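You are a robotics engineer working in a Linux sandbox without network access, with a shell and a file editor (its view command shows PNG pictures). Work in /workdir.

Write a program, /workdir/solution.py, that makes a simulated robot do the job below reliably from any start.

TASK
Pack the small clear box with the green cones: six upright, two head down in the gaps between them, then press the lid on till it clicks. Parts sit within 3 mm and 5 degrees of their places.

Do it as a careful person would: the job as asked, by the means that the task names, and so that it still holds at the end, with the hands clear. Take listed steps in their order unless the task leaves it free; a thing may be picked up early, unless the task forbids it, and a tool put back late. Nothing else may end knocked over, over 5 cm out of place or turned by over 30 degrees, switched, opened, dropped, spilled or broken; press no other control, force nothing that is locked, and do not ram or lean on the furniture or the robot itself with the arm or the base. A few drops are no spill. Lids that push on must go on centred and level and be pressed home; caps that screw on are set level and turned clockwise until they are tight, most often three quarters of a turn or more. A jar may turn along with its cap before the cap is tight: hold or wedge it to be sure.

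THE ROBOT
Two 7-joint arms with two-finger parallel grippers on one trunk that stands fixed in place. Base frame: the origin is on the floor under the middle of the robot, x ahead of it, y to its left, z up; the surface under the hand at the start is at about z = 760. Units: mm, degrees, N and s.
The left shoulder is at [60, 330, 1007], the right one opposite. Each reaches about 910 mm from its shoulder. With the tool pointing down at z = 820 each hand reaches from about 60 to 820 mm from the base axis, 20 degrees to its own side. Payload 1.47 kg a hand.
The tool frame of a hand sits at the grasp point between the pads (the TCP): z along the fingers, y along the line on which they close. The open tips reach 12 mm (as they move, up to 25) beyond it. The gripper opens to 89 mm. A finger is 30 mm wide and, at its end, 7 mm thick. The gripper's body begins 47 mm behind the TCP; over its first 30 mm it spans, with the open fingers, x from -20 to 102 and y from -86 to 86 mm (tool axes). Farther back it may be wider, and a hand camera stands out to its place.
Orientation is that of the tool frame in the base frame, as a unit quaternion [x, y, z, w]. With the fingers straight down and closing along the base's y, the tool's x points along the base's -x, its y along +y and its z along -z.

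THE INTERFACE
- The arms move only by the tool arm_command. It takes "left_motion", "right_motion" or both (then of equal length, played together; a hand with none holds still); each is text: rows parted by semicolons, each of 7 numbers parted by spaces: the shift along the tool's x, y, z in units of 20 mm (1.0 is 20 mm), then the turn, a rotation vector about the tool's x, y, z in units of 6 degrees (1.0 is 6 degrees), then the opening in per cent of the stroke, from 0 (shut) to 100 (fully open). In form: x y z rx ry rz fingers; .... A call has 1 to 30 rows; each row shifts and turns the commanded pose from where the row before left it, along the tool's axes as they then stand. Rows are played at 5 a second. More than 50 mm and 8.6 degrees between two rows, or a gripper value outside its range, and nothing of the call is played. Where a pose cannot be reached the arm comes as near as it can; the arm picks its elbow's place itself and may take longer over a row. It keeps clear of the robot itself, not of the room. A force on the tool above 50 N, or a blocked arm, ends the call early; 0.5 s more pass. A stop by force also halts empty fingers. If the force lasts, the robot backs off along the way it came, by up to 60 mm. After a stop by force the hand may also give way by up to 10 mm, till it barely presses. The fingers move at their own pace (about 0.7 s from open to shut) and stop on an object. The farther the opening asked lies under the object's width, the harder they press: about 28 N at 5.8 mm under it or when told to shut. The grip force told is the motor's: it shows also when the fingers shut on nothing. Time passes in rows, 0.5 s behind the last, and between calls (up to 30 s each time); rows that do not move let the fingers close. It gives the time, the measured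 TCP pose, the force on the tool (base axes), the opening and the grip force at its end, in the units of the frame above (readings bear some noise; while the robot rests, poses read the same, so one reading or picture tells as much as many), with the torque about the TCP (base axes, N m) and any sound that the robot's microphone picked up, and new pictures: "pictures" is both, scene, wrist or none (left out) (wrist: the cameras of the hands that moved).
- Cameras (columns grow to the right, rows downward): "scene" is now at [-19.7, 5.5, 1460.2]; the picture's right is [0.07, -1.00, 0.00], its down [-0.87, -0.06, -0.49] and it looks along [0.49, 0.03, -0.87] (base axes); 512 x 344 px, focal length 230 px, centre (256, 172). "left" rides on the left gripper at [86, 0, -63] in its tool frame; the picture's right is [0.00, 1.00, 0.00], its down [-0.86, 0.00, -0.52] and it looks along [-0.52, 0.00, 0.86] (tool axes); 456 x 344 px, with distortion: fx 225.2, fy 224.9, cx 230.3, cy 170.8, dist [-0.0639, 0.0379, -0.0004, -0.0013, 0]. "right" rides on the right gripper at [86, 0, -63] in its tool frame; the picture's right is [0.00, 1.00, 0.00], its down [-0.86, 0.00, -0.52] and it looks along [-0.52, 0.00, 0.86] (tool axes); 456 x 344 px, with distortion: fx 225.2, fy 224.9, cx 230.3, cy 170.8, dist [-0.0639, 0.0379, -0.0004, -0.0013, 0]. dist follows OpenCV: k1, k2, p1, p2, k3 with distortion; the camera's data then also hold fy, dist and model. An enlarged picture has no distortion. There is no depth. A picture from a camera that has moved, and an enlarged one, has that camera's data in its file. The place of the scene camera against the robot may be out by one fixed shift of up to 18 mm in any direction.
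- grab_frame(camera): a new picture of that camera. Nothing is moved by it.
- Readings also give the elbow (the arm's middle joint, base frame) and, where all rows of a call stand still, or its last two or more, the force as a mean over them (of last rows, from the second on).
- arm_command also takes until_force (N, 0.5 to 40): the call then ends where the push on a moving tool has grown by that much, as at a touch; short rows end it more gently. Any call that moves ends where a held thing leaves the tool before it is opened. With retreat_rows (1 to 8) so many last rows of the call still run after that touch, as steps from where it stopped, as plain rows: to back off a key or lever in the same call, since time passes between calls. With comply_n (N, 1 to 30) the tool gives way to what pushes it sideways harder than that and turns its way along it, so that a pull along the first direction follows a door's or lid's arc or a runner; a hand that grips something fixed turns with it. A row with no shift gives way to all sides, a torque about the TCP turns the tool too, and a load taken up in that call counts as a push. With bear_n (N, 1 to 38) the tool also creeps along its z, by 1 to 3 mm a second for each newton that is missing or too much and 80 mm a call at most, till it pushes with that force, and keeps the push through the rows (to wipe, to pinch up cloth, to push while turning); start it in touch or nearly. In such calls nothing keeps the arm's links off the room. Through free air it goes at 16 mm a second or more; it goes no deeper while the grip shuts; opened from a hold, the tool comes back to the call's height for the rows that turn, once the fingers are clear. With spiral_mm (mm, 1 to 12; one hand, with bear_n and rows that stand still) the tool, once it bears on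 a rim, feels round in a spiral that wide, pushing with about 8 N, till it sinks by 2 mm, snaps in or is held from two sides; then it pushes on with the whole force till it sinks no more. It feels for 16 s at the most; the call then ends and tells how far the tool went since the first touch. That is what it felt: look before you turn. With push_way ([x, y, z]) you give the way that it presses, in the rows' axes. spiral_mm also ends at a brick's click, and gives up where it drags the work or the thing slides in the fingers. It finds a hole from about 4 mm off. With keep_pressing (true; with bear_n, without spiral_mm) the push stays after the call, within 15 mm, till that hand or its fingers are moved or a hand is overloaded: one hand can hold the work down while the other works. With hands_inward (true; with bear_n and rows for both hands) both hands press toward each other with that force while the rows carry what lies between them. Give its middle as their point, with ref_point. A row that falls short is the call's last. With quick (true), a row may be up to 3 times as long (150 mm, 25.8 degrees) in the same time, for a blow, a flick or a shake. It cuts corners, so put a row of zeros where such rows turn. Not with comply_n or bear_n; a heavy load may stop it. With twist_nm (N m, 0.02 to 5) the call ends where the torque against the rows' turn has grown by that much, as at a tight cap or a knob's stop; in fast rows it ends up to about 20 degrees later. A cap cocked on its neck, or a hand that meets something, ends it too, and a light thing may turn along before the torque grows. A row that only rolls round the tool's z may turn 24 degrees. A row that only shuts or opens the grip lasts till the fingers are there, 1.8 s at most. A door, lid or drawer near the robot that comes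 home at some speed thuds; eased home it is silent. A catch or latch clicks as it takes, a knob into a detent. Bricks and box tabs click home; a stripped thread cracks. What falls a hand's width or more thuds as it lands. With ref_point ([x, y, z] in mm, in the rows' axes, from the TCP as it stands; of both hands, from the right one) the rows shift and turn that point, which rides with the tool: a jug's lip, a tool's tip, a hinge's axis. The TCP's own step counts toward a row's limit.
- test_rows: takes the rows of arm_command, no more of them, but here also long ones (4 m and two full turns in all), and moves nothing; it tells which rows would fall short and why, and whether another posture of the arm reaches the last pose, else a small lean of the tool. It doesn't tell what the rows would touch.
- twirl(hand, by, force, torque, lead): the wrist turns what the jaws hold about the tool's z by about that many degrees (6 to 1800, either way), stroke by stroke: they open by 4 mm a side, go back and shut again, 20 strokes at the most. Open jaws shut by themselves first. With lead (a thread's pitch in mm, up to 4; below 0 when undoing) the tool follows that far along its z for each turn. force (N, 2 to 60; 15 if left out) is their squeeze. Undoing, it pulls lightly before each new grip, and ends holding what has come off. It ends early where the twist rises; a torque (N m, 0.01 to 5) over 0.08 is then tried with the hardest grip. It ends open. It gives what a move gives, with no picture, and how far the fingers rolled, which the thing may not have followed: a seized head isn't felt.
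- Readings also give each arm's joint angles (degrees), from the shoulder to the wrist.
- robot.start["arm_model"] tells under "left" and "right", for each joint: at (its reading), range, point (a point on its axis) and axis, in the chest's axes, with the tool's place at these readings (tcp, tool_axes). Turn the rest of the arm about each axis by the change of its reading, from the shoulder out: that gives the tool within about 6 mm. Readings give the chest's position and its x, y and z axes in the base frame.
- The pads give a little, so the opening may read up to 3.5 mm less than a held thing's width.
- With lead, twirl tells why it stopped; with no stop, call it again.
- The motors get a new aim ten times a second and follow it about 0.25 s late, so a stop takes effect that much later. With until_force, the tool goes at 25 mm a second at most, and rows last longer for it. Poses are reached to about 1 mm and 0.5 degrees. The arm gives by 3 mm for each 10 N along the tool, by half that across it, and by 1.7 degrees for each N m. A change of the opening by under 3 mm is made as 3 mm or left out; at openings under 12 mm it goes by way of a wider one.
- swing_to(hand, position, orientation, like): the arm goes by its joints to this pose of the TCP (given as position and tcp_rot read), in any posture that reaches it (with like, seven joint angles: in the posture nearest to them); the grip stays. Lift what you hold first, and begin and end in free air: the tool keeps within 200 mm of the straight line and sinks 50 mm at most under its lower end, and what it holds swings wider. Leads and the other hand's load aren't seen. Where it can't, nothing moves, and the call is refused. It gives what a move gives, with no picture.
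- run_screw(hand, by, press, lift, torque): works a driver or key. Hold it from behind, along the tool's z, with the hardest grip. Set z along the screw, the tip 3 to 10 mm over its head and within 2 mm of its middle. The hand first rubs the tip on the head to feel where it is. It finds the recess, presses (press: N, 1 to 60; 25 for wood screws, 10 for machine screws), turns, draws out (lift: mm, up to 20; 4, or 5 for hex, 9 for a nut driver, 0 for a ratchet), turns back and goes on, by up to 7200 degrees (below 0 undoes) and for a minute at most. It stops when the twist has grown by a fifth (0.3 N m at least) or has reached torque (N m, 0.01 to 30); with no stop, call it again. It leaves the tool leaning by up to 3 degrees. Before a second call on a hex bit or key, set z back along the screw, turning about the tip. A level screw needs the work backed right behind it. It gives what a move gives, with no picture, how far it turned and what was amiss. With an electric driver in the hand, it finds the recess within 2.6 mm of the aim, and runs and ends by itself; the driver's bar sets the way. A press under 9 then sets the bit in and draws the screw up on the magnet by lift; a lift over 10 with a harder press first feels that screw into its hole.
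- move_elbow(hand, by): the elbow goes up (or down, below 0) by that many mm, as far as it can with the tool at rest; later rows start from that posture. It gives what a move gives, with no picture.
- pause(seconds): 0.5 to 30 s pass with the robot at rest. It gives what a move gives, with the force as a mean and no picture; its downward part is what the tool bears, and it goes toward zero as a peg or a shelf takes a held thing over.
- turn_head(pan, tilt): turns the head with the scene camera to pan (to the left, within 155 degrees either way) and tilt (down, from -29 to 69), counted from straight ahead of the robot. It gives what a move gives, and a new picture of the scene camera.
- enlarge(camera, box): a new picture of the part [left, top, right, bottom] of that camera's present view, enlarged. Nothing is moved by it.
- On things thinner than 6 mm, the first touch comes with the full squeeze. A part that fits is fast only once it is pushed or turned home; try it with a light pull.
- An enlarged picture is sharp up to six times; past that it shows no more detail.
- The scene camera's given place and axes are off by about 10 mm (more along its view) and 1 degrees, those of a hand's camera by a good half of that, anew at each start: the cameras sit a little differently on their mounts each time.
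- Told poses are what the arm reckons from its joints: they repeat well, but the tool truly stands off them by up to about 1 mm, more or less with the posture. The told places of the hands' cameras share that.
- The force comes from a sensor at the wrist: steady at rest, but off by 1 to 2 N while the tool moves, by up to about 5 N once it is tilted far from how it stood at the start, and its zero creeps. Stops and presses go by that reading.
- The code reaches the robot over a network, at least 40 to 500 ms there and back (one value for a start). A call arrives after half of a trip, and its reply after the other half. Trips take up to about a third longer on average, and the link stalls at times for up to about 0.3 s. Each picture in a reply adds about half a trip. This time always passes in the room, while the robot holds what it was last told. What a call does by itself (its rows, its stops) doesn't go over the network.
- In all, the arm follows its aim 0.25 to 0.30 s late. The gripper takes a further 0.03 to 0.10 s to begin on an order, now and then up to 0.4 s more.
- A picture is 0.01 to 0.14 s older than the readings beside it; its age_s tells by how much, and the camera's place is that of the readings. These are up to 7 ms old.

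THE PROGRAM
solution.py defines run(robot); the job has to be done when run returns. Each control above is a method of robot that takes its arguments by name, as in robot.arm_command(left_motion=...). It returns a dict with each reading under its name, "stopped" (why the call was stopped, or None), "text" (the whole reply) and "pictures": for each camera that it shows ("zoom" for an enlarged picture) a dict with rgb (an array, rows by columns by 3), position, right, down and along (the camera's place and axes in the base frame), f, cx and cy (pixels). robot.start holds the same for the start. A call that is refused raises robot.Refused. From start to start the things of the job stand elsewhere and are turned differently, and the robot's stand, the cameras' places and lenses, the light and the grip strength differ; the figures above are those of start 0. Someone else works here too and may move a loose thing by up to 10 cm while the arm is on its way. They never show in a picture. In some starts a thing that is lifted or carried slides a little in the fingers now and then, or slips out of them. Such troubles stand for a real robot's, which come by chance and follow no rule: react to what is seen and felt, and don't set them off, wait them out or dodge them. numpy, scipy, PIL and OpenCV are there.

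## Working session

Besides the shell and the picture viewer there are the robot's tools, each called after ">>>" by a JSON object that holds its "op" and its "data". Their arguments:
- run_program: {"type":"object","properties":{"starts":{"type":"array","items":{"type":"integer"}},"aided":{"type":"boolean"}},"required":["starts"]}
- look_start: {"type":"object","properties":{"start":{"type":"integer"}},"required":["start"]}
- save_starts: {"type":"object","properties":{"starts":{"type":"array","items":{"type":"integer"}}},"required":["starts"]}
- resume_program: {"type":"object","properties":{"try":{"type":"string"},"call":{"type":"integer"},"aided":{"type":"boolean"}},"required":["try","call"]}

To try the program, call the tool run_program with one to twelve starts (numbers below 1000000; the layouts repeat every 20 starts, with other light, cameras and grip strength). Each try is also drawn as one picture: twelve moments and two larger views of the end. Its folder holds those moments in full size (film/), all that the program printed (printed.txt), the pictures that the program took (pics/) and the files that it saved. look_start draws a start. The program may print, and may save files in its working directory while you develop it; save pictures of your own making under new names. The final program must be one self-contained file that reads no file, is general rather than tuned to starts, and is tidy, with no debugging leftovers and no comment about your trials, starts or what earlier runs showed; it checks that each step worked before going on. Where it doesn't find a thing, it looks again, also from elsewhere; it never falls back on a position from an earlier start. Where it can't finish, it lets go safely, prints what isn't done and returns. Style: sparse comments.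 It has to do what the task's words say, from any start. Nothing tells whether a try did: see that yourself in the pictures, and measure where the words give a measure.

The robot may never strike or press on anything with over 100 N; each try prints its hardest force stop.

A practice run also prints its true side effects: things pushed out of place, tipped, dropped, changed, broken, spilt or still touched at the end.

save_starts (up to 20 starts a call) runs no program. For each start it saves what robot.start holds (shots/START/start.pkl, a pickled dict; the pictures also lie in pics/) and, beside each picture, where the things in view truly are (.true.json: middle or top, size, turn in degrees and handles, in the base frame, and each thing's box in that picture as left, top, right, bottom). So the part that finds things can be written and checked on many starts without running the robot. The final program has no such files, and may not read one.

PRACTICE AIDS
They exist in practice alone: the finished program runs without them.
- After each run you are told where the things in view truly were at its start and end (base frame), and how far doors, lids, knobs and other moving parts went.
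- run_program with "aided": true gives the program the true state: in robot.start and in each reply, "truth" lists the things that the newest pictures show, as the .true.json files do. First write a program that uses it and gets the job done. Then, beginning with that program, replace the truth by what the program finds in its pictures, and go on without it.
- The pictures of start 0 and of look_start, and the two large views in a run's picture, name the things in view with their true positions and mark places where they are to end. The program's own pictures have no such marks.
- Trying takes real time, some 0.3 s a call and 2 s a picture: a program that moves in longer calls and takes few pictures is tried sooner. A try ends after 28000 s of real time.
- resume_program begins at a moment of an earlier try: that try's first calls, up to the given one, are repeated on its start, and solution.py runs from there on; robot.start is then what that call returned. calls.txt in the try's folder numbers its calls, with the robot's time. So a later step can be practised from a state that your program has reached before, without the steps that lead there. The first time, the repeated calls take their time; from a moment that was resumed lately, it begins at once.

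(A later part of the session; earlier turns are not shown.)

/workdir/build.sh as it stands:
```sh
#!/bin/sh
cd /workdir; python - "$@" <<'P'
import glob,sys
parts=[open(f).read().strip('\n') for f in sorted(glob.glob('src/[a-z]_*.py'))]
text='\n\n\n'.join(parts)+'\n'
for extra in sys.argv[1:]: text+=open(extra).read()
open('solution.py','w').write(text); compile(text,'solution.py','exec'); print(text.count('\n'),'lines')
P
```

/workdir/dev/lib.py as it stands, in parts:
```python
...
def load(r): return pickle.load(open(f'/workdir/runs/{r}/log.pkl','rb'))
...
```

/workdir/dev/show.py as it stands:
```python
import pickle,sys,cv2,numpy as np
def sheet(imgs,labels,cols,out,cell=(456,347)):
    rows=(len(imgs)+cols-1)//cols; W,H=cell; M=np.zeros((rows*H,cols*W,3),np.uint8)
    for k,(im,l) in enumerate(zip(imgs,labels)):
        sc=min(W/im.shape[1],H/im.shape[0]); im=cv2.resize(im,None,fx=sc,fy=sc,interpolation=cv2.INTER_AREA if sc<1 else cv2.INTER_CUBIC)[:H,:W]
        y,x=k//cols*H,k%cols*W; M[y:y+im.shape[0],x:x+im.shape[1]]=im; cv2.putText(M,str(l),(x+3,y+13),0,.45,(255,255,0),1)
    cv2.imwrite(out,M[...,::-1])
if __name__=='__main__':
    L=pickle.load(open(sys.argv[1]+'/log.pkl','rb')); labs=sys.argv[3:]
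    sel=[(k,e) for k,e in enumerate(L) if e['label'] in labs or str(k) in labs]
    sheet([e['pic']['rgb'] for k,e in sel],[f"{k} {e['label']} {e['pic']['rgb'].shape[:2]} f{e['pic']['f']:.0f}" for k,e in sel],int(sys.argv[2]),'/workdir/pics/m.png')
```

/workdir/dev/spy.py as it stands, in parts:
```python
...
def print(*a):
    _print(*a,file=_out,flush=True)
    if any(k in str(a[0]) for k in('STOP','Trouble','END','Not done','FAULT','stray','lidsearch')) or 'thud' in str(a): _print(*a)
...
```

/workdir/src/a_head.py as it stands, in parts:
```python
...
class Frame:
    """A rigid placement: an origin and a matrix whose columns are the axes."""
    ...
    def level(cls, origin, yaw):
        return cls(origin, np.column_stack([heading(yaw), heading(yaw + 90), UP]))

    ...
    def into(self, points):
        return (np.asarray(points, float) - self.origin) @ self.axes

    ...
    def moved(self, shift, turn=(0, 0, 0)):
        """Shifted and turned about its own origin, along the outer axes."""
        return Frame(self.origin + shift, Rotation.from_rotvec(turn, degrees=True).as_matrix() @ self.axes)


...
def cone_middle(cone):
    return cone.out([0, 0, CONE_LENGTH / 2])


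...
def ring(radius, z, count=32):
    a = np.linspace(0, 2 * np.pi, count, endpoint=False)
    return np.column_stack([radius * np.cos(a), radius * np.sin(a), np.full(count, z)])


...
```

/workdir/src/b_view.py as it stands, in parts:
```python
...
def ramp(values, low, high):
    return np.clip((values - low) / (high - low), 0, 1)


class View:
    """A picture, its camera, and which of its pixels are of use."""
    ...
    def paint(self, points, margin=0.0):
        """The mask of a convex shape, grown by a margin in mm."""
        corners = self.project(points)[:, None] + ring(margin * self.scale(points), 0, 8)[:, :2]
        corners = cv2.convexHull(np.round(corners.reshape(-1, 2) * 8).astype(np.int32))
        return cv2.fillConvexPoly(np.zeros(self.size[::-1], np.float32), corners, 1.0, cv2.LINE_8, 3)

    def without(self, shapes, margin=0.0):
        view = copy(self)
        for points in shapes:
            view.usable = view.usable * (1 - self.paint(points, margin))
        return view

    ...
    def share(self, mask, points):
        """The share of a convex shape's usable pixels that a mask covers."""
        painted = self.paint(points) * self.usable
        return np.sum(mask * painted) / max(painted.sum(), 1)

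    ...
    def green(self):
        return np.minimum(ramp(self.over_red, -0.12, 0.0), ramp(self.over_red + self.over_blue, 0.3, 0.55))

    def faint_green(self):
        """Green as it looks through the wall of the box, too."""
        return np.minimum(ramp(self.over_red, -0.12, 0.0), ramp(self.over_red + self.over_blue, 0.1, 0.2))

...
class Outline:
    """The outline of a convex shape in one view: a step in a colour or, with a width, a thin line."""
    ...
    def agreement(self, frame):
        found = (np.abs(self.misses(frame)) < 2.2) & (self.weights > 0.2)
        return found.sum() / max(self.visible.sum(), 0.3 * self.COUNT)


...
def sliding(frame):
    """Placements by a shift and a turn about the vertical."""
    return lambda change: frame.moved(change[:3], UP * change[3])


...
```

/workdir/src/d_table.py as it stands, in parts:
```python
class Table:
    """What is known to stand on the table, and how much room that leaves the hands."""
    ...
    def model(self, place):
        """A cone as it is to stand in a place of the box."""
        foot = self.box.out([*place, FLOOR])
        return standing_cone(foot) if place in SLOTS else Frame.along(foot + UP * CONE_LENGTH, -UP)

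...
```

```bash
cd /workdir && ls runs | tail -20; cat runs/022_start19/report.txt | cut -c1-200 | head -120
```

```text
015_start4
015_start5
015_start6
015_start7
015_start9
016_start5
016_start9
017_start9
018_start11
019_start9
020_start11
020_start4
020_start5
020_start7
021_start4
022_start17
022_start18
022_start19
022_start23
023_start19
[35 50s p15] move [-35.  -83.7  20. ] tilt 0 -> [22.8 11.4  9.5] 180.0 left [15.3  0. ] [15.3  0. ] w 10.5/23.5 cost 0.0
[43 69s p17] load w10.9/28N moved [ 0.5  0.3 -0.1] lean -0.3 ag 0.78 truth-est [-0.4 -0.9 -1.3] tilt 2 est 0
FAULT up back 0 at [22.9 12.3 50.2] packed 0
Trouble: the held thing left the fingers
[59 95s p24] inspect 0.1,-1.5 - - - - - - - loose 7 drift [-0.4  0. ]
[60 95s p24] move [-115.6  -45.1   19.4] tilt 0 -> [ 0.  11.4  9.5] 180.0 left [30.  0.] [105.   0.] w 10.5/23.5 cost 0.6
[68 108s p26] load w10.9/28N moved [ 0.2  0.4 -0. ] lean 0.4 ag 0.78 truth-est [-0.2 -1.5 -1.8] tilt 3 est 1
[70 111s p27] load w10.9/28N moved [-0.   0.3 -0.1] lean 0.3 ag 0.82 truth-est [ 1.2 -2.1 -1.7] tilt 2 est 2
[73 116s p27] put True [ 0.  -0.5  0.5  0.1 -0.2 -0.2] fall 0.0 pose left [105.1  -0.8]
[78 121s p28] inspect 0.3,-1.7 0.8,0.2 - - - - - - loose 6 drift [-0.4  0. ]
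[79 121s p28] move [ -78.7 -105.    20.1] tilt 0 -> [-22.8  11.4   9.5] 180.0 left [105.   0.] [105.   0.] w 10.5/23.5 cost 0.0
[87 133s p30] load w10.9/28N moved [0.2 0.8 0.5] lean 1.1 ag 0.81 truth-est [ 1.3 -1.8 -1.9] tilt 1 est 1
[89 136s p31] load w10.9/28N moved [-0.1  0.3 -0.1] lean 0.4 ag 0.78 truth-est [ 0.9 -1.7 -2.4] tilt 2 est 2
[92 141s p31] put False [ 0.4 -0.4 -0.2  0.1  0.1 -0. ] fall 0.0 pose left [105.1  -1.6]
[97 146s p32] inspect 0.3,-1.7 0.7,0.2 0.7,0.8 - - - - - loose 5 drift [-0.7 -0.1]
[98 146s p32] move [-151.4    6.2   19.9] tilt 0 -> [ 22.8 -11.4   9.5] 180.0 left [30.  0.] [15.  0.] w 10.5/23.5 cost 0.1
Trouble: a cone was not seen where it was expected
[113 170s p40] inspect 0.2,-1.6 0.5,0.3 0.3,0.7 - - - - - loose 5 drift [-0.9 -0.5]
[114 170s p40] move [-74.1 -45.7  19.9] tilt 0 -> [ 22.8 -11.4   9.5] 180.0 left [15.  0.] [15.  0.] w 10.6/23.6 cost 0.0
[122 181s p42] load w10.6/28N moved [ 0.4  0.7 -0.1] lean 0.4 ag 0.76 truth-est [-0.2 -1.2 -0.5] tilt 1 est 0
FAULT up back 47 at [-23.2 -27.3  52.9] packed 3
Trouble: the held thing left the fingers
[147 215s p52] stray [-59.3 -48.8   7.8] tilt 99 az -135 truth-est [1.6 1.  0.1] tilt 100 yaw -54.0
[147 215s p52] stray None
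[147 215s p52] inspect 0.1,-1.4 0.6,0.4 0.3,0.8 - - - - - loose 6 drift [-0.9 -0.5]
[148 215s p52] move [-59.3 -48.8   7.8] tilt 99 -> [   0. -110.    0.] None left [134.7   0. ] [135.   0.] w 41.1/54.1 cost 2.9
[155 229s p53] load w40.3/28N moved [ 0.3  0.3 -0.2] lean -8.8 ag 0.97 truth-est [ 0.2 -1.2 -0.6] tilt 99 est 100
[157 231s p54] load w40.3/28N moved [ 0.1  0.1 -0. ] lean -2.7 ag 0.96 truth-est [ 0.6 -0.8 -0.5] tilt 99 est 99
[160 236s p54] put True [ 0.2 -0.6  0.7  0.1  0.1  0. ] fall 0.0 pose left [135.1   0.1]
[168 245s p56] inspect 0.3,-1.7 0.8,0.2 0.8,0.9 - - - - - loose 6 drift [-0.9 -0.5]
[169 245s p56] move [113.9 -68.4  20.1] tilt 0 -> [ 22.8 -11.4   9.5] 180.0 left [150.   0.] [195.   0.] w 10.4/23.4 cost 0.4
[172 250s p57] move [-138.1  -90.    20.1] tilt 0 -> [ 22.8 -11.4   9.5] 180.0 left [165.   0.] [195.   0.] w 10.5/23.5 cost 0.2
[180 263s p59] load w10.6/28N moved [-0.1  0.5  0.2] lean 0.9 ag 0.78 truth-est [ 0.6 -0.4 -1.8] tilt 1 est 1
[182 266s p60] load w10.6/28N moved [-0.2  0.4  0.2] lean 1.0 ag 0.84 truth-est [ 0.4 -0.8 -2.3] tilt 1 est 2
[185 271s p60] put False [ 0.4 -0.  -0.4 -0.1  0.2 -0.1] fall 0.0 pose left [194.8  -1.7]
[190 276s p61] inspect 0.2,-1.5 0.8,0.7 0.5,0.9 0.4,0.2 - - - - loose 4 drift [-0.9 -0.5]
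[191 276s p61] move [-176.7 -134.5   20. ] tilt 0 -> [-22.8 -11.4   9.5] 180.0 left [194.9   0. ] [194.9   0. ] w 10.5/23.5 cost 0.0
[199 289s p63] load w10.9/28N moved [ 0.2  0.7 -0.2] lean -0.3 ag 0.71 truth-est [ 0.5 -0.5 -0.6] tilt 1 est 1
[201 292s p64] load w10.9/28N moved [0.1 0.6 0.2] lean 1.8 ag 0.81 truth-est [ 0.8 -0.9 -0.9] tilt 1 est 2
[204 297s p64] put True [ 1.1 -0.   1.  -0.   0.1 -0. ] fall 0.0 pose left [194.9  -1.6]
[209 302s p65] inspect 0.2,-1.5 0.9,0.4 0.6,0.8 0.4,0.2 -0.3,-0.6 - - - loose 3 drift [-0.9 -0.2]
[230 348s p71] move [123.7 -70.4   7.1] tilt 99 -> [ -70. -110.    0.] 180.0 right [-86.1 -60. ] [-75.1  39.1] w 12.7/25.7 cost 6.2
[238 362s p73] load w12.5/28N moved [-0.1  0.5  0.3] lean -0.3 ag 0.92 truth-est [ 0.9 -0.6 -1.4] tilt 99 est 99
[240 366s p74] load w12.5/28N moved [-0.2 -0.1  0.1] lean 0.3 ag 0.42 truth-est [ 1.  -0.5 -1. ] tilt 0 est 0
[243 371s p74] put True [ 0.3  0.3  0.   0.1 -0.   0.1] fall 0.0 pose right [-74.9  39.5]
[249 377s p75] move [ -71.5 -110.1   20. ] tilt 0 -> [  0.  -11.4   9.5] 180.0 right [-76.1   0. ] [-76.1   0. ] w 9.8/22.8 cost 0.8
[257 388s p77] load w9.6/28N moved [-0.3  0.5  0.3] lean 0.7 ag 0.81 truth-est [ 0.2 -0.3 -1.4] tilt 1 est 1
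[259 390s p78] load w9.6/28N moved [0.  0.1 0.1] lean -0.2 ag 0.76 truth-est [ 0.5 -0.5 -1.2] tilt 1 est 1
[262 396s p78] put False [ 0.1 -0.2 -0.5 -0.   0.1  0.1] fall 0.0 pose right [-76.1  -0.5]
[276 411s p82] stray None
[276 411s p82] inspect 0.1,-1.6 0.2,1.1 0.1,0.9 0.4,0.1 - -0.8,0.4 - - loose 2 drift [-0.4  0. ]
[277 411s p82] move [ 113.9 -122.5    7.1] tilt 99 -> [ -60. -140.    0.] 180.0 right [-67.1 -60. ] [-76.   39.1] w 12.7/25.7 cost 6.3
[285 425s p84] load w12.9/28N moved [-0.3  0.4  0.5] lean -0.3 ag 0.92 truth-est [ 0.6  0.  -0.7] tilt 99 est 99
[287 429s p85] load w12.9/28N moved [-0.3 -0.   0.1] lean 0.3 ag 0.52 truth-est [ 0.7 -0.8 -1.1] tilt 2 est 2
[290 434s p85] put False [-0.4 -0.  -0.2  0.1  0.1  0. ] fall 0.0 pose right [-75.9  39.6]
[296 440s p86] move [ -60.5 -140.7   20. ] tilt 0 -> [-22.8 -11.4   9.5] 180.0 right [-76.   0.] [-76.   0.] w 9.8/22.8 cost 0.8
[304 451s p88] load w9.6/28N moved [-0.2  0.7  0.6] lean 1.2 ag 0.96 truth-est [-0.3 -0.  -1. ] tilt 1 est 1
[306 453s p89] load w9.6/28N moved [-0.   0.1  0. ] lean 0.0 ag 0.73 truth-est [ 0.4 -0.7 -1.4] tilt 1 est 1
[308 456s p89] put True [ 0.   0.2 39.9 -0.   0.1  0.1] fall 0.0 pose right [-76.   -1.1]
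[311 458s p90] load w9.6/28N moved [ 0. -0.  0.] lean -0.0 ag 0.68 truth-est [-0.4 -0.5 -0.6] tilt 1 est 0
[313 461s p90] put True [ 0.4  0.3 39.8 -0.  -0.  -0.1] fall 0.0 pose right [-76.   -1.2]
Trouble: the cone met something on its way down
[317 465s p91] load w9.6/28N moved [-0.5 -0.3  0.2] lean 1.0 ag 0.93 truth-est [ 0.5 -0.3 -0.8] tilt 0 est 1
[320 471s p91] put True [ 0.3  0.3 -0.5 -0.   0.2  0. ] fall 0.0 pose right [-76.  -2.]
[342 500s p101] stray None
[342 500s p101] inspect 0.2,-1.1 1.1,0.7 0.2,0.5 0.2,-0.0 0.1,-0.4 - - - loose 2 drift [-0.7  0.1]
[373 560s p109] move [ -63.2 -141.6   20. ] tilt 0 -> [  0.  -11.4   9.5] 180.0 left [14.  0.] [14.  0.] w 9.8/22.8 cost 0.8
[381 573s p111] load w9.2/28N moved [ 0.4  0.6 -0. ] lean 0.8 ag 0.84 truth-est [-0.5 -1.  -0.4] tilt 1 est 1
[383 576s p112] load w9.2/28N moved [-0.1  0.  -0.1] lean 0.2 ag 0.63 truth-est [-1.  -0.6 -1.1] tilt 1 est 0
[385 579s p112] put True [ 0.7 -0.3 41.1 -0.2 -0.   0. ] fall 0.0 pose left [13.8 -1.2]
[388 581s p113] load w8.9/28N moved [0.  0.3 0. ] lean -0.0 ag 0.61 truth-est [-1.1 -0.7 -1. ] tilt 2 est 0
[390 584s p113] put True [ 1.  -0.4 41.2  0.3 -0.   0. ] fall 0.0 pose left [14.3 -1.2]
Trouble: the cone met something on its way down
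[394 588s p114] load w8.9/28N moved [ 0.7  0.5 -0.1] lean -0.3 ag 0.88 truth-est [-1.5 -1.3 -0.1] tilt 2 est 0
[397 593s p114] put True [ 0.2 -0.4  1.4  0.2  0.  -0.1] fall 0.0 pose left [14.2 -0.8]
[410 612s p121] inspect 0.2,-1.6 0.4,1.0 0.2,0.8 0.2,0.1 -0.3,-0.8 -0.1,0.2 - - loose 2 drift [-0.6 -0.4]
[411 612s p121] move [   2.5 -108.2    6.6] tilt 99 -> [-12.    0.    9.5] 0.0 left [ 45.1 -35. ] [60.  45.9] w 20.8/33.8 cost 7.9
[419 626s p123] load w20.8/28N moved [0.8 0.4 0.9] lean 1.1 ag 0.91 truth-est [ 0.6 -1.6 -1.1] tilt 99 est 100
[421 630s p124] load w20.8/28N moved [ 0. -0.  0.] lean -0.0 ag 0.15 truth-est [ 0.2 -1.7 -0.2] tilt 177 est 177
[424 634s p124] put False [ 0.2  0.   0.2 -0.   0.2  0.1] fall 10.9 pose left [60. 45.]
[429 640s p125] inspect -0.0,-1.1 0.3,0.8 0.7,0.7 0.2,0.1 -0.3,-0.6 -0.3,0.1 0.8,0.1 - loose 1 drift [-0.6 -0.4]
[430 640s p125] move [ -71.1 -112.2   20.3] tilt 0 -> [   0. -110.    0.] 80.90972307917768 left [ 75. -60.] [75.  39.1] w 13.2/26.2 cost 6.0
[438 654s p127] load w12.5/28N moved [0.5 1.6 0.4] lean -1.1 ag 0.79 truth-est [ 0.8 -3.  -0.7] tilt 0 est 1
[440 659s p128] load w12.5/28N moved [0. 0. 0.] lean 0.0 ag 0.35 truth-est [-0.2 -1.8  0.3] tilt 100 est 99
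[443 664s p128] put False [ 0.3  0.  -0.6 -0.   0.1  0. ] fall 5.7 pose left [75.  39.9]
[449 670s p129] move [   2.2 -106.     7.4] tilt 99 -> [12.   0.   9.5] 0.0 left [ 70.6 -35. ] [60.  45.9] w 20.8/33.8 cost 7.0
[457 681s p131] load w20.8/28N moved [0.3 0.3 0.6] lean 0.6 ag 0.85 truth-est [ 0.4 -1.8 -1.5] tilt 99 est 100
[459 685s p132] load w20.8/28N moved [-0.1  0.  -0. ] lean 0.0 ag 0.06 truth-est [-0.2 -1.8 -1.1] tilt 178 est 178
[462 690s p132] put False [-0.5  0.1  0.3  0.1  0.  -0.1] fall 10.8 pose left [60.1 45.3]
[467 696s p133] inspect -0.1,-1.6 0.4,0.8 0.8,0.7 0.1,0.1 -0.4,-0.5 -0.0,0.2 0.9,0.1 0.1,-0.1 loose 0 drift [-0.6 -0.4]
[476 710s p135] load w45.9/10N moved [-0.6  1.1  0.6] lean -0.0 ag 0.99 truth-est [ 0.2 -2.  -2.1] tilt 0 est 1
[478 713s p136] load w52.1/24N moved [ 0.   0.  -0.5] lean 0.0 ag 0.98 truth-est [ 0.3 -2.3 -1.2] tilt 1 est 0
[481 717s p136] put True [ 0.3  0.  -0.3 -0.   0.1 -0.2] fall 0.0 pose left [103.9  -0.2]
[486 722s p137] lid [-0.2  2.  34. ] tilt 1.2 yaw 0.2 ag 0.98
   [499 737s] HEARD snap
[499 737s p137] press [ 0.  -0.3 -2.5] [-8.6  4.1 25.6]
[503 742s p138] lid [-1.4  0.6 32.9] tilt 1.1 yaw 0.2 ag 0.98
The box is packed and its lid has clicked shut.
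END off [1.8 0.6 1.1 0.6 1.8 2.8 0.9 0.3] tilt [0, 0, 0, 0, 0, 180, 180, 0] lid [(803, 0)] mine [1.6 0.9 1.  0.1 0.7 0.2 0.9 0.2]
errors [10.2  8.7 22.3  0.4 -0.6 -1.1] [array([-0.8, -3.3, -0.3,  0.3,  0.3, -1.3]), array([ 5.2, -0.1,  4.3,  0.5, -0.5, -0.3])] gap 66.0 real 875s
```

```bash
cd /workdir && tail -30 runs/022_start18/report.txt | cut -c1-220; cat dev/t53.py; cat dev/t50.py; cat dev/probe4.py
```

```text
[395 582s p112] lidsearch [129.6 100.2  17.9] tilt 30 az 1 0.48 truth-est [-213.6 -254.2  254.5] tilt 0 yaw 160.0
[398 586s p113] inspect 1.2,1.2 1.5,0.2 -0.1,0.8 1.1,-0.5 -0.3,-0.2 0.2,1.3 -1.7,-0.8 2.0,-0.8 loose 0 drift [-0.2  0.1]
Trouble: the lid was not found
[446 655s p130] lidsearch [124.3  97.1  19.9] tilt 41 az 2 0.36 truth-est [-210.9 -259.3  252.5] tilt 0 yaw 160.0
[449 659s p131] inspect 1.2,1.1 1.5,0.2 -0.0,0.8 1.0,-0.5 -0.3,-0.1 0.3,1.3 -1.7,-0.8 2.0,-0.8 loose 0 drift [-0.2  0.1]
Trouble: the lid was not found
[497 728s p148] lidsearch [135.5 103.4  15.2] tilt 41 az 2 0.32 truth-est [-217.2 -249.3  257.1] tilt 0 yaw 160.0
[500 732s p149] inspect 1.2,1.1 1.5,0.2 0.2,0.9 1.0,-0.6 -0.3,-0.1 0.2,1.3 -1.7,-0.8 2.0,-0.8 loose 0 drift [-0.2  0.1]
Trouble: the lid was not found
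[548 800s p166] lidsearch [139.2 107.4  10.8] tilt 39 az 1 0.46 truth-est [-221.4 -244.7  261.6] tilt 0 yaw 160.0
[551 805s p167] inspect 1.1,1.2 1.5,0.3 0.2,0.9 1.1,-0.5 -0.3,-0.2 0.2,1.4 -1.7,-0.7 2.0,-0.7 loose 0 drift [-0.2  0.1]
Trouble: the lid was not found
[599 874s p184] lidsearch [137.7 107.   11.5] tilt 41 az 3 0.43 truth-est [-221.8 -246.2  260.8] tilt 0 yaw 160.0
[602 878s p185] inspect 1.2,1.1 1.5,0.3 -0.0,0.9 1.0,-0.5 -0.4,-0.2 0.2,1.3 -1.7,-0.7 2.0,-0.8 loose 0 drift [-0.2  0.1]
Trouble: the lid was not found
[650 947s p202] lidsearch [131.3 109.   12.1] tilt 43 az 1 0.34 truth-est [-223.7 -253.6  260.3] tilt 0 yaw 160.0
[653 951s p203] inspect 1.2,1.1 1.5,0.2 -0.0,0.8 1.1,-0.6 -0.4,-0.2 0.2,1.3 -1.7,-0.8 2.0,-0.8 loose 0 drift [-0.2  0.1]
Trouble: the lid was not found
[701 1020s p220] lidsearch [122.2 115.7   4.1] tilt 39 az 1 0.48 truth-est [-230.3 -261.7  268.3] tilt 0 yaw 160.0
[704 1024s p221] inspect 1.1,1.2 1.5,0.3 0.2,0.9 1.1,-0.5 -0.3,-0.2 0.3,1.3 -1.7,-0.8 2.0,-0.8 loose 0 drift [-0.2  0.1]
Trouble: the lid was not found
[752 1092s p238] lidsearch [125.1 100.7  17.7] tilt 41 az 2 0.34 truth-est [-214.3 -258.4  254.7] tilt 0 yaw 160.0
[755 1097s p239] inspect 1.2,1.1 1.5,0.2 -0.0,0.9 1.0,-0.5 -0.3,-0.1 0.3,1.3 -1.7,-0.7 2.1,-0.8 loose 0 drift [-0.2  0.1]
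Trouble: the lid was not found
[803 1165s p256] lidsearch [133.3 104.   14.7] tilt 41 az 4 0.34 truth-est [-219.  -251.7  257.6] tilt 0 yaw 160.0
[806 1169s p257] inspect 1.2,1.2 1.5,0.3 -0.0,0.9 1.0,-0.5 -0.3,-0.2 0.2,1.3 -1.7,-0.8 2.0,-0.8 loose 0 drift [-0.2  0.1]
Trouble: the lid was not found
Not done: the lid is not shut
END off [0.8 1.2 0.9 1.  0.9 0.2 2.6 2.4] tilt [0, 0, 0, 0, 0, 0, 180, 180] lid [(1032, 0)] mine [1.6 1.5 0.9 1.2 0.4 1.4 1.9 2.2]
errors [ 0.7  1.   9.  -0.1  0.1 -0.5] [array([-6.3,  3.1,  2. ,  0.8,  0. , -0.1]), array([ 0.4,  3.6,  1.7, -0.2,  0.1, -0.3])] gap 93.0 real 1755s
import sys; sys.path.insert(0,'/workdir/dev')
from lib import *
np.set_printoptions(precision=1,floatmode='fixed',sign=' ')
for d in sorted(sum([glob.glob('/workdir/runs/'+g) for g in sys.argv[1:]],[])):
    run=os.path.basename(d)
    if not os.path.exists(d+'/log.pkl'): continue
    L=load(run); ks=[k for k,e in enumerate(L[:-1]) if e['label']=='inspect' and len(L[k+1]['packed'])==8]
    if not ks: continue
    k=ks[0]; n=L[k+1]; box=Frame(*n['box']); mine={p:box.into(cone_middle(Frame(*c)))[:2] for p,c in n['packed'].items()}
    ups=[p for p in mine if p[1]!=0]; gaps=sorted(p for p in mine if p[1]==0)
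    out=[run,'mine',np.concatenate([mine[g]-[np.sign(g[0])*11.5,0] for g in gaps])]
    for j in [k]+[j for j in range(k+1,len(L)) if L[j]['label']=='check_seat']:
        tr=[t for t in L[j]['truth'] if 'green inc' in t['name']]
        if len(tr)<8: continue
        P=box.into([t['centre'] for t in tr])[:,:2]; near=lambda p:np.argmin(np.linalg.norm(P-p,axis=1))
        shift=np.mean([P[near(p)]-mine[p] for p in ups],0)
        out+=['|',np.concatenate([P[near(g)]-shift-[np.sign(g[0])*11.5,0] for g in gaps]),''.join(' t%d'%tr[near(g)]['tilt'] for g in gaps if tr[near(g)]['tilt']<180),'s',shift]
    print(*out)
import sys; sys.path.insert(0,'/workdir/dev')
from lib import *
run=sys.argv[1]; L=load(run)
ims=[];labs=[]
for k in map(int,sys.argv[2:]):
    e=L[k]; v=View(e['pic'],e['err']); n=L[min(k+1,len(L)-1)]
    sh=[Frame(*n['box']).out(RIM_LINE)]
    for c in list(n['packed'].values())+n['loose']:
        c=Frame(*c); sh+= [c.out(CONE_SHELL), c.out(ring(3.9,39.3))]
    if n['lid']: sh+=[Frame(*n['lid']).out(LID_SHELL),Frame(*n['lid']).out(LID_LINE)]
    ims.append(draw(v,sh,k=3)); labs.append('%d %s'%(k,e['label']))
    print(k,e['label'],e['pose'],e['pic']['rgb'].shape)
sheet(ims,labs,min(3,len(ims)),'/workdir/pics/m.png',(640,500))
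import numpy as np
def run(robot):
    np.set_printoptions(precision=1,suppress=True,linewidth=200)
    def show(r,t):
        tr=robot.grab_frame(camera='left')['truth']
        print(t,np.array(r['left_position']),np.array(r['left_contact_force']),r['left_gripper_width'],' '.join(f"{x['name'][6:9]}{[int(c) for c in x['centre']]}{int(x['yaw'])}/{x['tilt']}" for x in tr if x['tilt']>150 or 'clear' in x['name']))
    show(robot.start,'s')
    g=100*43/88.8
    for k in range(14):
        r=robot.arm_command(left_motion=f'0 0 0.05 0 0 0 {g}; 0 0 0 0 0 0 {g}'); show(r,k)
        if r['left_contact_force'][2]>4: break
    for w in (48,52,56,60,65):
        g=100*w/88.8; r=robot.arm_command(left_motion=f'0 0 0 0 0 0 {g}; 0 0 0 0 0 0 {g}'); show(r,w)
```

```bash
cd /workdir && ./build.sh && cat dev/lib.py && python - <<'P'
import sys; sys.path.insert(0,'/workdir/dev')
from lib import *
L=load('022_start19')
print([(k,L[k]['label']) for k in list(range(78,84))+list(range(92,103))])
P
python dev/t50.py 022_start19 79 80 81 82 98 99
```

```text
1749 lines
import pickle,sys,time,glob,os
sys.path.insert(0,'/workdir/dev')
from show import sheet
for _f in sorted(glob.glob('/workdir/src/[a-d]_*.py')): exec(compile(open(_f).read(),_f,'exec'))
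np.set_printoptions(precision=2,suppress=True,linewidth=200)
def load(r): return pickle.load(open(f'/workdir/runs/{r}/log.pkl','rb'))
def draw(view,shapes,outlines=(),k=2):
    im=cv2.resize(np.clip(view.rgb,0,255).astype(np.uint8),None,fx=k,fy=k,interpolation=cv2.INTER_CUBIC)
    for P in shapes:
        h=view.hull(P); cv2.polylines(im,[np.round(((h.points[h.vertices]+.5)*k-.5)*16).astype(np.int32)],True,(255,0,0),1,cv2.LINE_AA,4)
    for o in outlines:
        for p,w in zip(o.pixels,o.weights):
            if w>0: cv2.circle(im,tuple(np.round((p+.5)*k-.5).astype(int).tolist()),1,(0,int(255*w),255),-1)
    return im
def true_box(L):
    b=[t for e in L for t in e['truth'] or [] if 'box' in t['name']][0]; return Frame.level([*b['centre'][:2],760],b['yaw'])
RIM_LINE=rounded((37.35,25.85),8.5,RIM)
def mount_of(run,side):
    n=int(run.split('start')[1]); s=pickle.load(open(f'/workdir/shots/{n%20}/start.pkl','rb'))
    hand=Frame(s[side+'_position'],Rotation.from_quat(s[side+'_tcp_rot']).as_matrix())
    return hand.inverse()*told_camera(s['pictures'][side])
def calib(L,off=(0,0,0)):
    box=true_box(L).moved(off); outs=[]
    for e in L:
        if e['label']=='calib':
            b,a,o=find_rim(View(e['pic']),box,30,range(-8,9,4),(-8,0,8)); outs.append(o)
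    b,err,ag=calibrate(outs,box,[20,20,.7,5])
    return b,err
def finger_shapes(width,pad=0):
    tip=finger_reach(width); out=[]
    for s in(1,-1):
        out.append(grid([-15-pad,15+pad],s*(width/2+np.array([-pad,7+pad])),[tip+pad,tip-60]))
        out.append(np.vstack([grid([-15-pad,15+pad],s*(width/2+np.array([3,11+pad])),[tip-14.5+pad]),grid([-19-pad,19+pad],s*(width/2+np.array([3,22+pad])),[tip-50])]))
    return out
[(78, 'put_cone'), (79, 'inspect'), (80, 'find_strays'), (81, 'find_strays'), (82, 'find_strays'), (83, 'take_cone'), (92, 'survey'), (93, 'survey'), (94, 'survey'), (95, 'survey'), (96, 'survey'), (97, 'survey'), (98, 'inspect'), (99, 'find_strays'), (100, 'find_strays'), (101, 'find_strays'), (102, 'sweep')]
79 inspect [550.   -40.4  878.8  -75.97 -15.22   0.07] (347, 456, 3)
80 find_strays [549.6  -40.1  871.4  -75.97 -15.22   0.07] (347, 456, 3)
81 find_strays [530.    42.   858.7  -76.18  29.89   0.18] (347, 456, 3)
82 find_strays [475.9   19.1  893.1   14.35  30.    -0.28] (347, 456, 3)
98 inspect [603.7   13.   879.2  -16.09 -15.11   0.19] (347, 456, 3)
99 find_strays [603.5   12.9  871.4  -16.09 -15.11   0.19] (347, 456, 3)
```

View /workdir/pics/m.png

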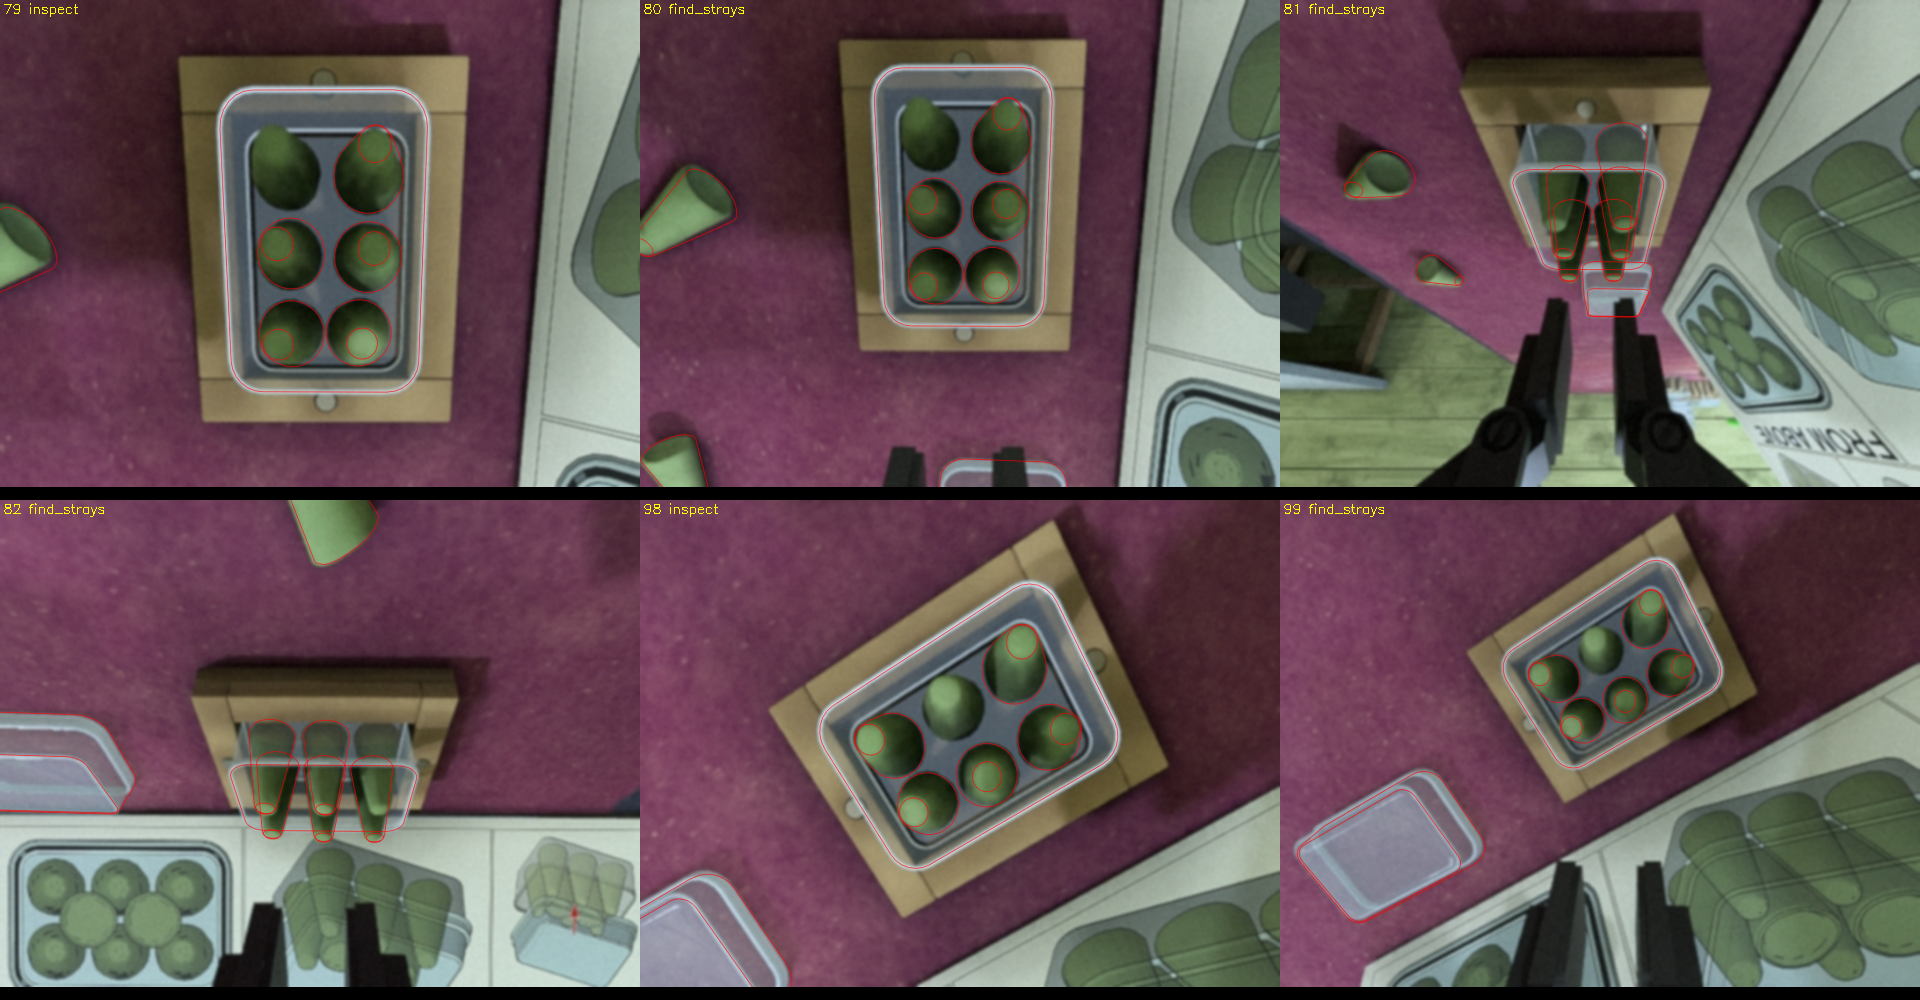

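```bash
cd /workdir && cat > dev/t60.py <<'P'
import sys; sys.path.insert(0,'/workdir/dev')
from lib import *
L=load('022_start19'); ims=[];labs=[]
for k in (79,98,65):
    e=L[k]; v=View(e['pic'],e['err']); T=Table(); T.box=Frame(*L[k+1]['box'])
    print('cast',v.cast)
    for place in SLOTS:
        guess=T.model(place); green=v.green(); others=[T.model(o) for o in SLOTS if o!=place]
        outlines=[Outline(v, v.rgb @ BRIGHT + 20 * green, ring(3.9, 39.3))]
        clear = v.without([other.out(CONE_SHELL) for other in others], 0.6)
        outlines.append(Outline(clear, 50 * ramp(v.over_red + v.over_blue, 0.15, 0.6), CONE_SHELL))
        fits = [fit(outlines, sliding(guess.moved(shift)), [1.5, 1.5, 0.1, 1], 1.8) for shift in ring(1.6, 0, 5)]
        cone, ag = max(fits, key=lambda item: item[1])
        m=v.paint(cone.out(CONE_SHELL))>0
        print(k,place,'%.2f %.2f ag %.2f'%(v.share(green,guess.out(CONE_SHELL)),v.share(green,cone.out(CONE_SHELL)),ag),np.percentile(v.over_red[m],[10,50,90]),np.percentile((v.over_red+v.over_blue)[m],[10,25,50,90]),np.percentile(v.rgb[m][:,1],[10,50,90]))
    ims+= [v.rgb.astype(np.uint8),np.dstack([v.green()*255]*3).astype(np.uint8),np.dstack([v.faint_green()*255]*3).astype(np.uint8)]; labs+=[str(k)]*3
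sheet(ims,labs,3,'/workdir/pics/m.png',(520,400))
P
python dev/t60.py
```

```text
cast [ 0.09 -0.06]
79 (23.0, 11.5) 0.78 0.80 ag 0.54 [0.07 0.12 0.16] [0.25 0.5  0.58 0.87] [ 30.9   76.02 155.81]
79 (0.0, 11.5) 0.82 0.83 ag 0.51 [0.08 0.15 0.18] [0.24 0.54 0.7  0.84] [ 30.48  79.43 107.91]
79 (-23.0, 11.5) 0.84 0.86 ag 0.53 [0.08 0.16 0.19] [0.29 0.63 0.76 0.86] [ 29.2  69.6 102.2]
79 (23.0, -11.5) 0.85 0.85 ag 0.68 [0.07 0.15 0.18] [0.29 0.62 0.74 0.83] [ 25.83  63.26 105.4 ]
79 (-23.0, -11.5) 0.85 0.86 ag 0.47 [0.09 0.16 0.19] [0.28 0.69 0.77 0.84] [29.75 56.54 97.46]
79 (0.0, -11.5) 0.84 0.83 ag 0.53 [0.07 0.13 0.16] [0.17 0.62 0.71 0.76] [32.78 63.38 98.94]
cast [ 0.09 -0.06]
98 (23.0, 11.5) 0.77 0.80 ag 0.70 [0.08 0.13 0.18] [0.27 0.5  0.6  0.89] [ 37.08  74.06 162.82]
98 (0.0, 11.5) 0.81 0.82 ag 0.57 [0.08 0.16 0.19] [0.22 0.54 0.66 0.86] [ 38.18  84.66 131.11]
98 (-23.0, 11.5) 0.85 0.85 ag 0.64 [0.09 0.16 0.2 ] [0.3  0.59 0.73 0.87] [ 33.54  73.18 106.21]
98 (23.0, -11.5) 0.86 0.87 ag 0.79 [0.1  0.15 0.21] [0.34 0.56 0.63 0.91] [ 30.63  67.34 159.34]
98 (-23.0, -11.5) 0.82 0.82 ag 0.68 [0.09 0.15 0.17] [0.24 0.51 0.58 0.66] [ 47.89  86.9  150.16]
98 (0.0, -11.5) 0.75 0.75 ag 0.73 [0.09 0.13 0.15] [0.24 0.46 0.53 0.72] [ 40.14  83.32 161.13]
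cast [ 0.   -0.03]
65 (23.0, 11.5) 0.80 0.83 ag 0.84 [0.07 0.11 0.13] [0.36 0.5  0.59 0.66] [ 59.32  92.22 181.46]
65 (0.0, 11.5) 0.86 0.86 ag 0.70 [0.08 0.14 0.16] [0.33 0.56 0.62 0.7 ] [ 58.72  97.23 182.99]
65 (-23.0, 11.5) 0.87 0.88 ag 0.75 [0.08 0.15 0.17] [0.38 0.58 0.61 0.78] [ 48.91 105.32 176.84]
65 (23.0, -11.5) 0.87 0.88 ag 0.85 [0.07 0.13 0.15] [0.38 0.57 0.63 0.7 ] [ 55.37  96.19 179.76]
65 (-23.0, -11.5) 0.85 0.87 ag 0.82 [0.06 0.14 0.16] [0.36 0.57 0.59 0.65] [ 75.09 108.44 175.82]
65 (0.0, -11.5) 0.00 0.00 ag 0.09 [-0.09 -0.07  0.01] [0.02 0.03 0.04 0.05] [100.29 124.89 142.88]
```

View /workdir/pics/m.png

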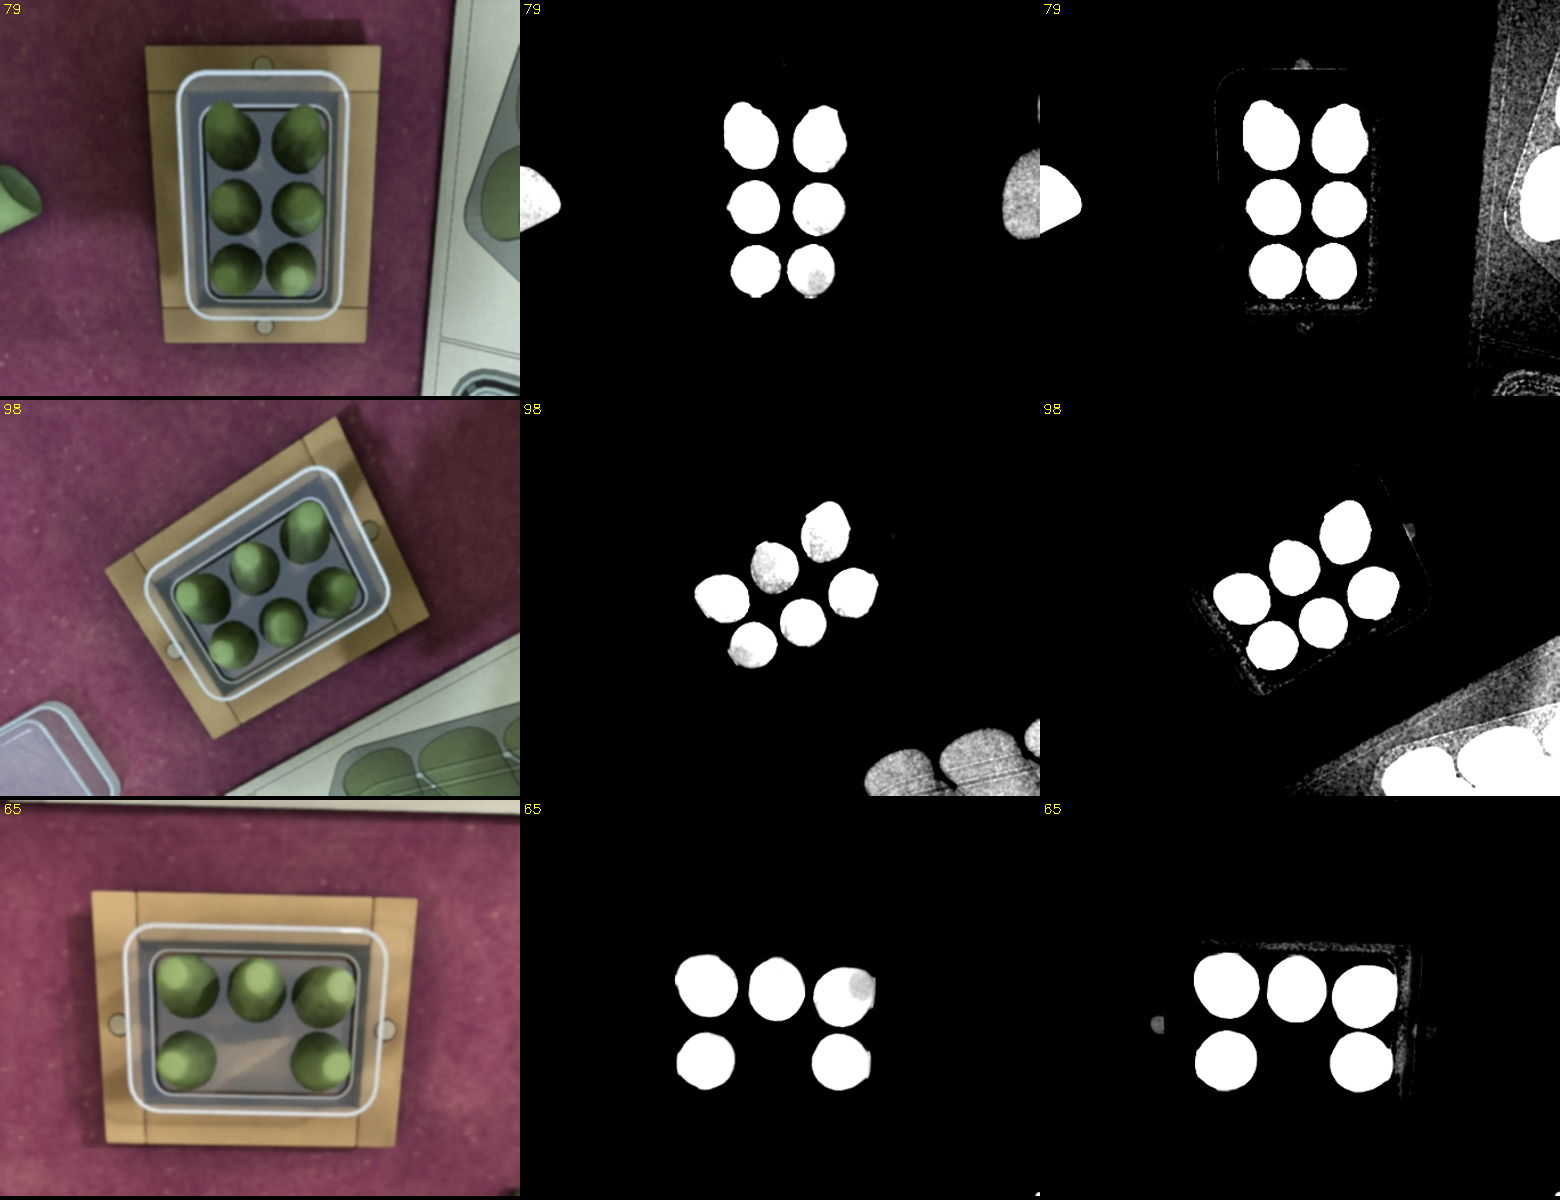

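```bash
cd /workdir && cat > dev/t61.py <<'P'
import sys; sys.path.insert(0,'/workdir/dev')
from lib import *
from multiprocessing import Pool
def one(run):
    out=[]
    try: L=load(run)
    except Exception: return out
    for k,e in enumerate(L[:-1]):
        if e['label']!='inspect' or 'err' not in e or not e['truth']: continue
        v=View(e['pic'],e['err']); T=Table(); T.box=Frame(*L[k+1]['box'])
        tb=[t for t in e['truth'] if 'box' in t['name'] and 'lid' not in t['name']]
        if not tb: continue
        B=Frame.level([*tb[0]['centre'][:2],760],T.box.yaw)
        tr=[t for t in e['truth'] if 'green inc' in t['name']]; P=B.into([t['centre'] for t in tr])
        for place in SLOTS+GAPS:
            up=place in SLOTS
            d=np.linalg.norm(P-[*place,29.5],axis=1); j=np.argmin(d); there=d[j]<4 and abs(tr[j]['tilt']-(0 if up else 180))<5
            guess=T.model(place); green=v.green(); fg=v.faint_green(); others=[T.model(o) for o in SLOTS if o!=place]
            others+=[T.model(g) for g in GAPS if up and np.linalg.norm(P-[*g,29.5],axis=1).min()<4]
            if v.share(fg,guess.out(CONE_SHELL))<0.3 and not there: continue
            row=[run,k,place,there,v.share(fg,guess.out(CONE_SHELL))]
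            for lo,hi in ((0.15,0.6),(0.08,0.4)):
                outlines=[Outline(v, v.rgb @ BRIGHT + 20 * green, ring(3.9, 39.3) if up else ring(10.1,.7))]
                if up:
                    clear = v.without([other.out(CONE_SHELL) for other in others], 0.6)
                    outlines.append(Outline(clear, 50 * ramp(v.over_red + v.over_blue, lo,hi), CONE_SHELL))
                res=[]
                for shift in ring(1.6,0,5):
                    c,a=fit(outlines, sliding(guess.moved(shift)), [1.5, 1.5, 0.1, 1], 1.8); res.append((a,c,[o.agreement(c) for o in outlines]))
                a,c,each=max(res,key=lambda r:r[0])
                row+=[(a,each[0],each[-1],v.share(green,c.out(CONE_SHELL)),v.share(fg,c.out(CONE_SHELL)),*(T.box.into(cone_middle(c))[:2]-P[j][:2]))]
            out.append(row)
    return out
if __name__=='__main__':
    runs=[os.path.basename(d) for g in sys.argv[1:] for d in sorted(glob.glob('/workdir/runs/'+g))]
    R=sum(Pool(2).map(one,runs,1),[]); pickle.dump(R,open('/tmp/t61.pkl','wb')); print(len(R))
P
time OMP_NUM_THREADS=1 python dev/t61.py '015*' '016*' '018*' '020*' '022_start17' '022_start19' '022_start23'
```

```text
835
real	1m36.755s
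user	3m3.076s
sys	0m2.072s
```

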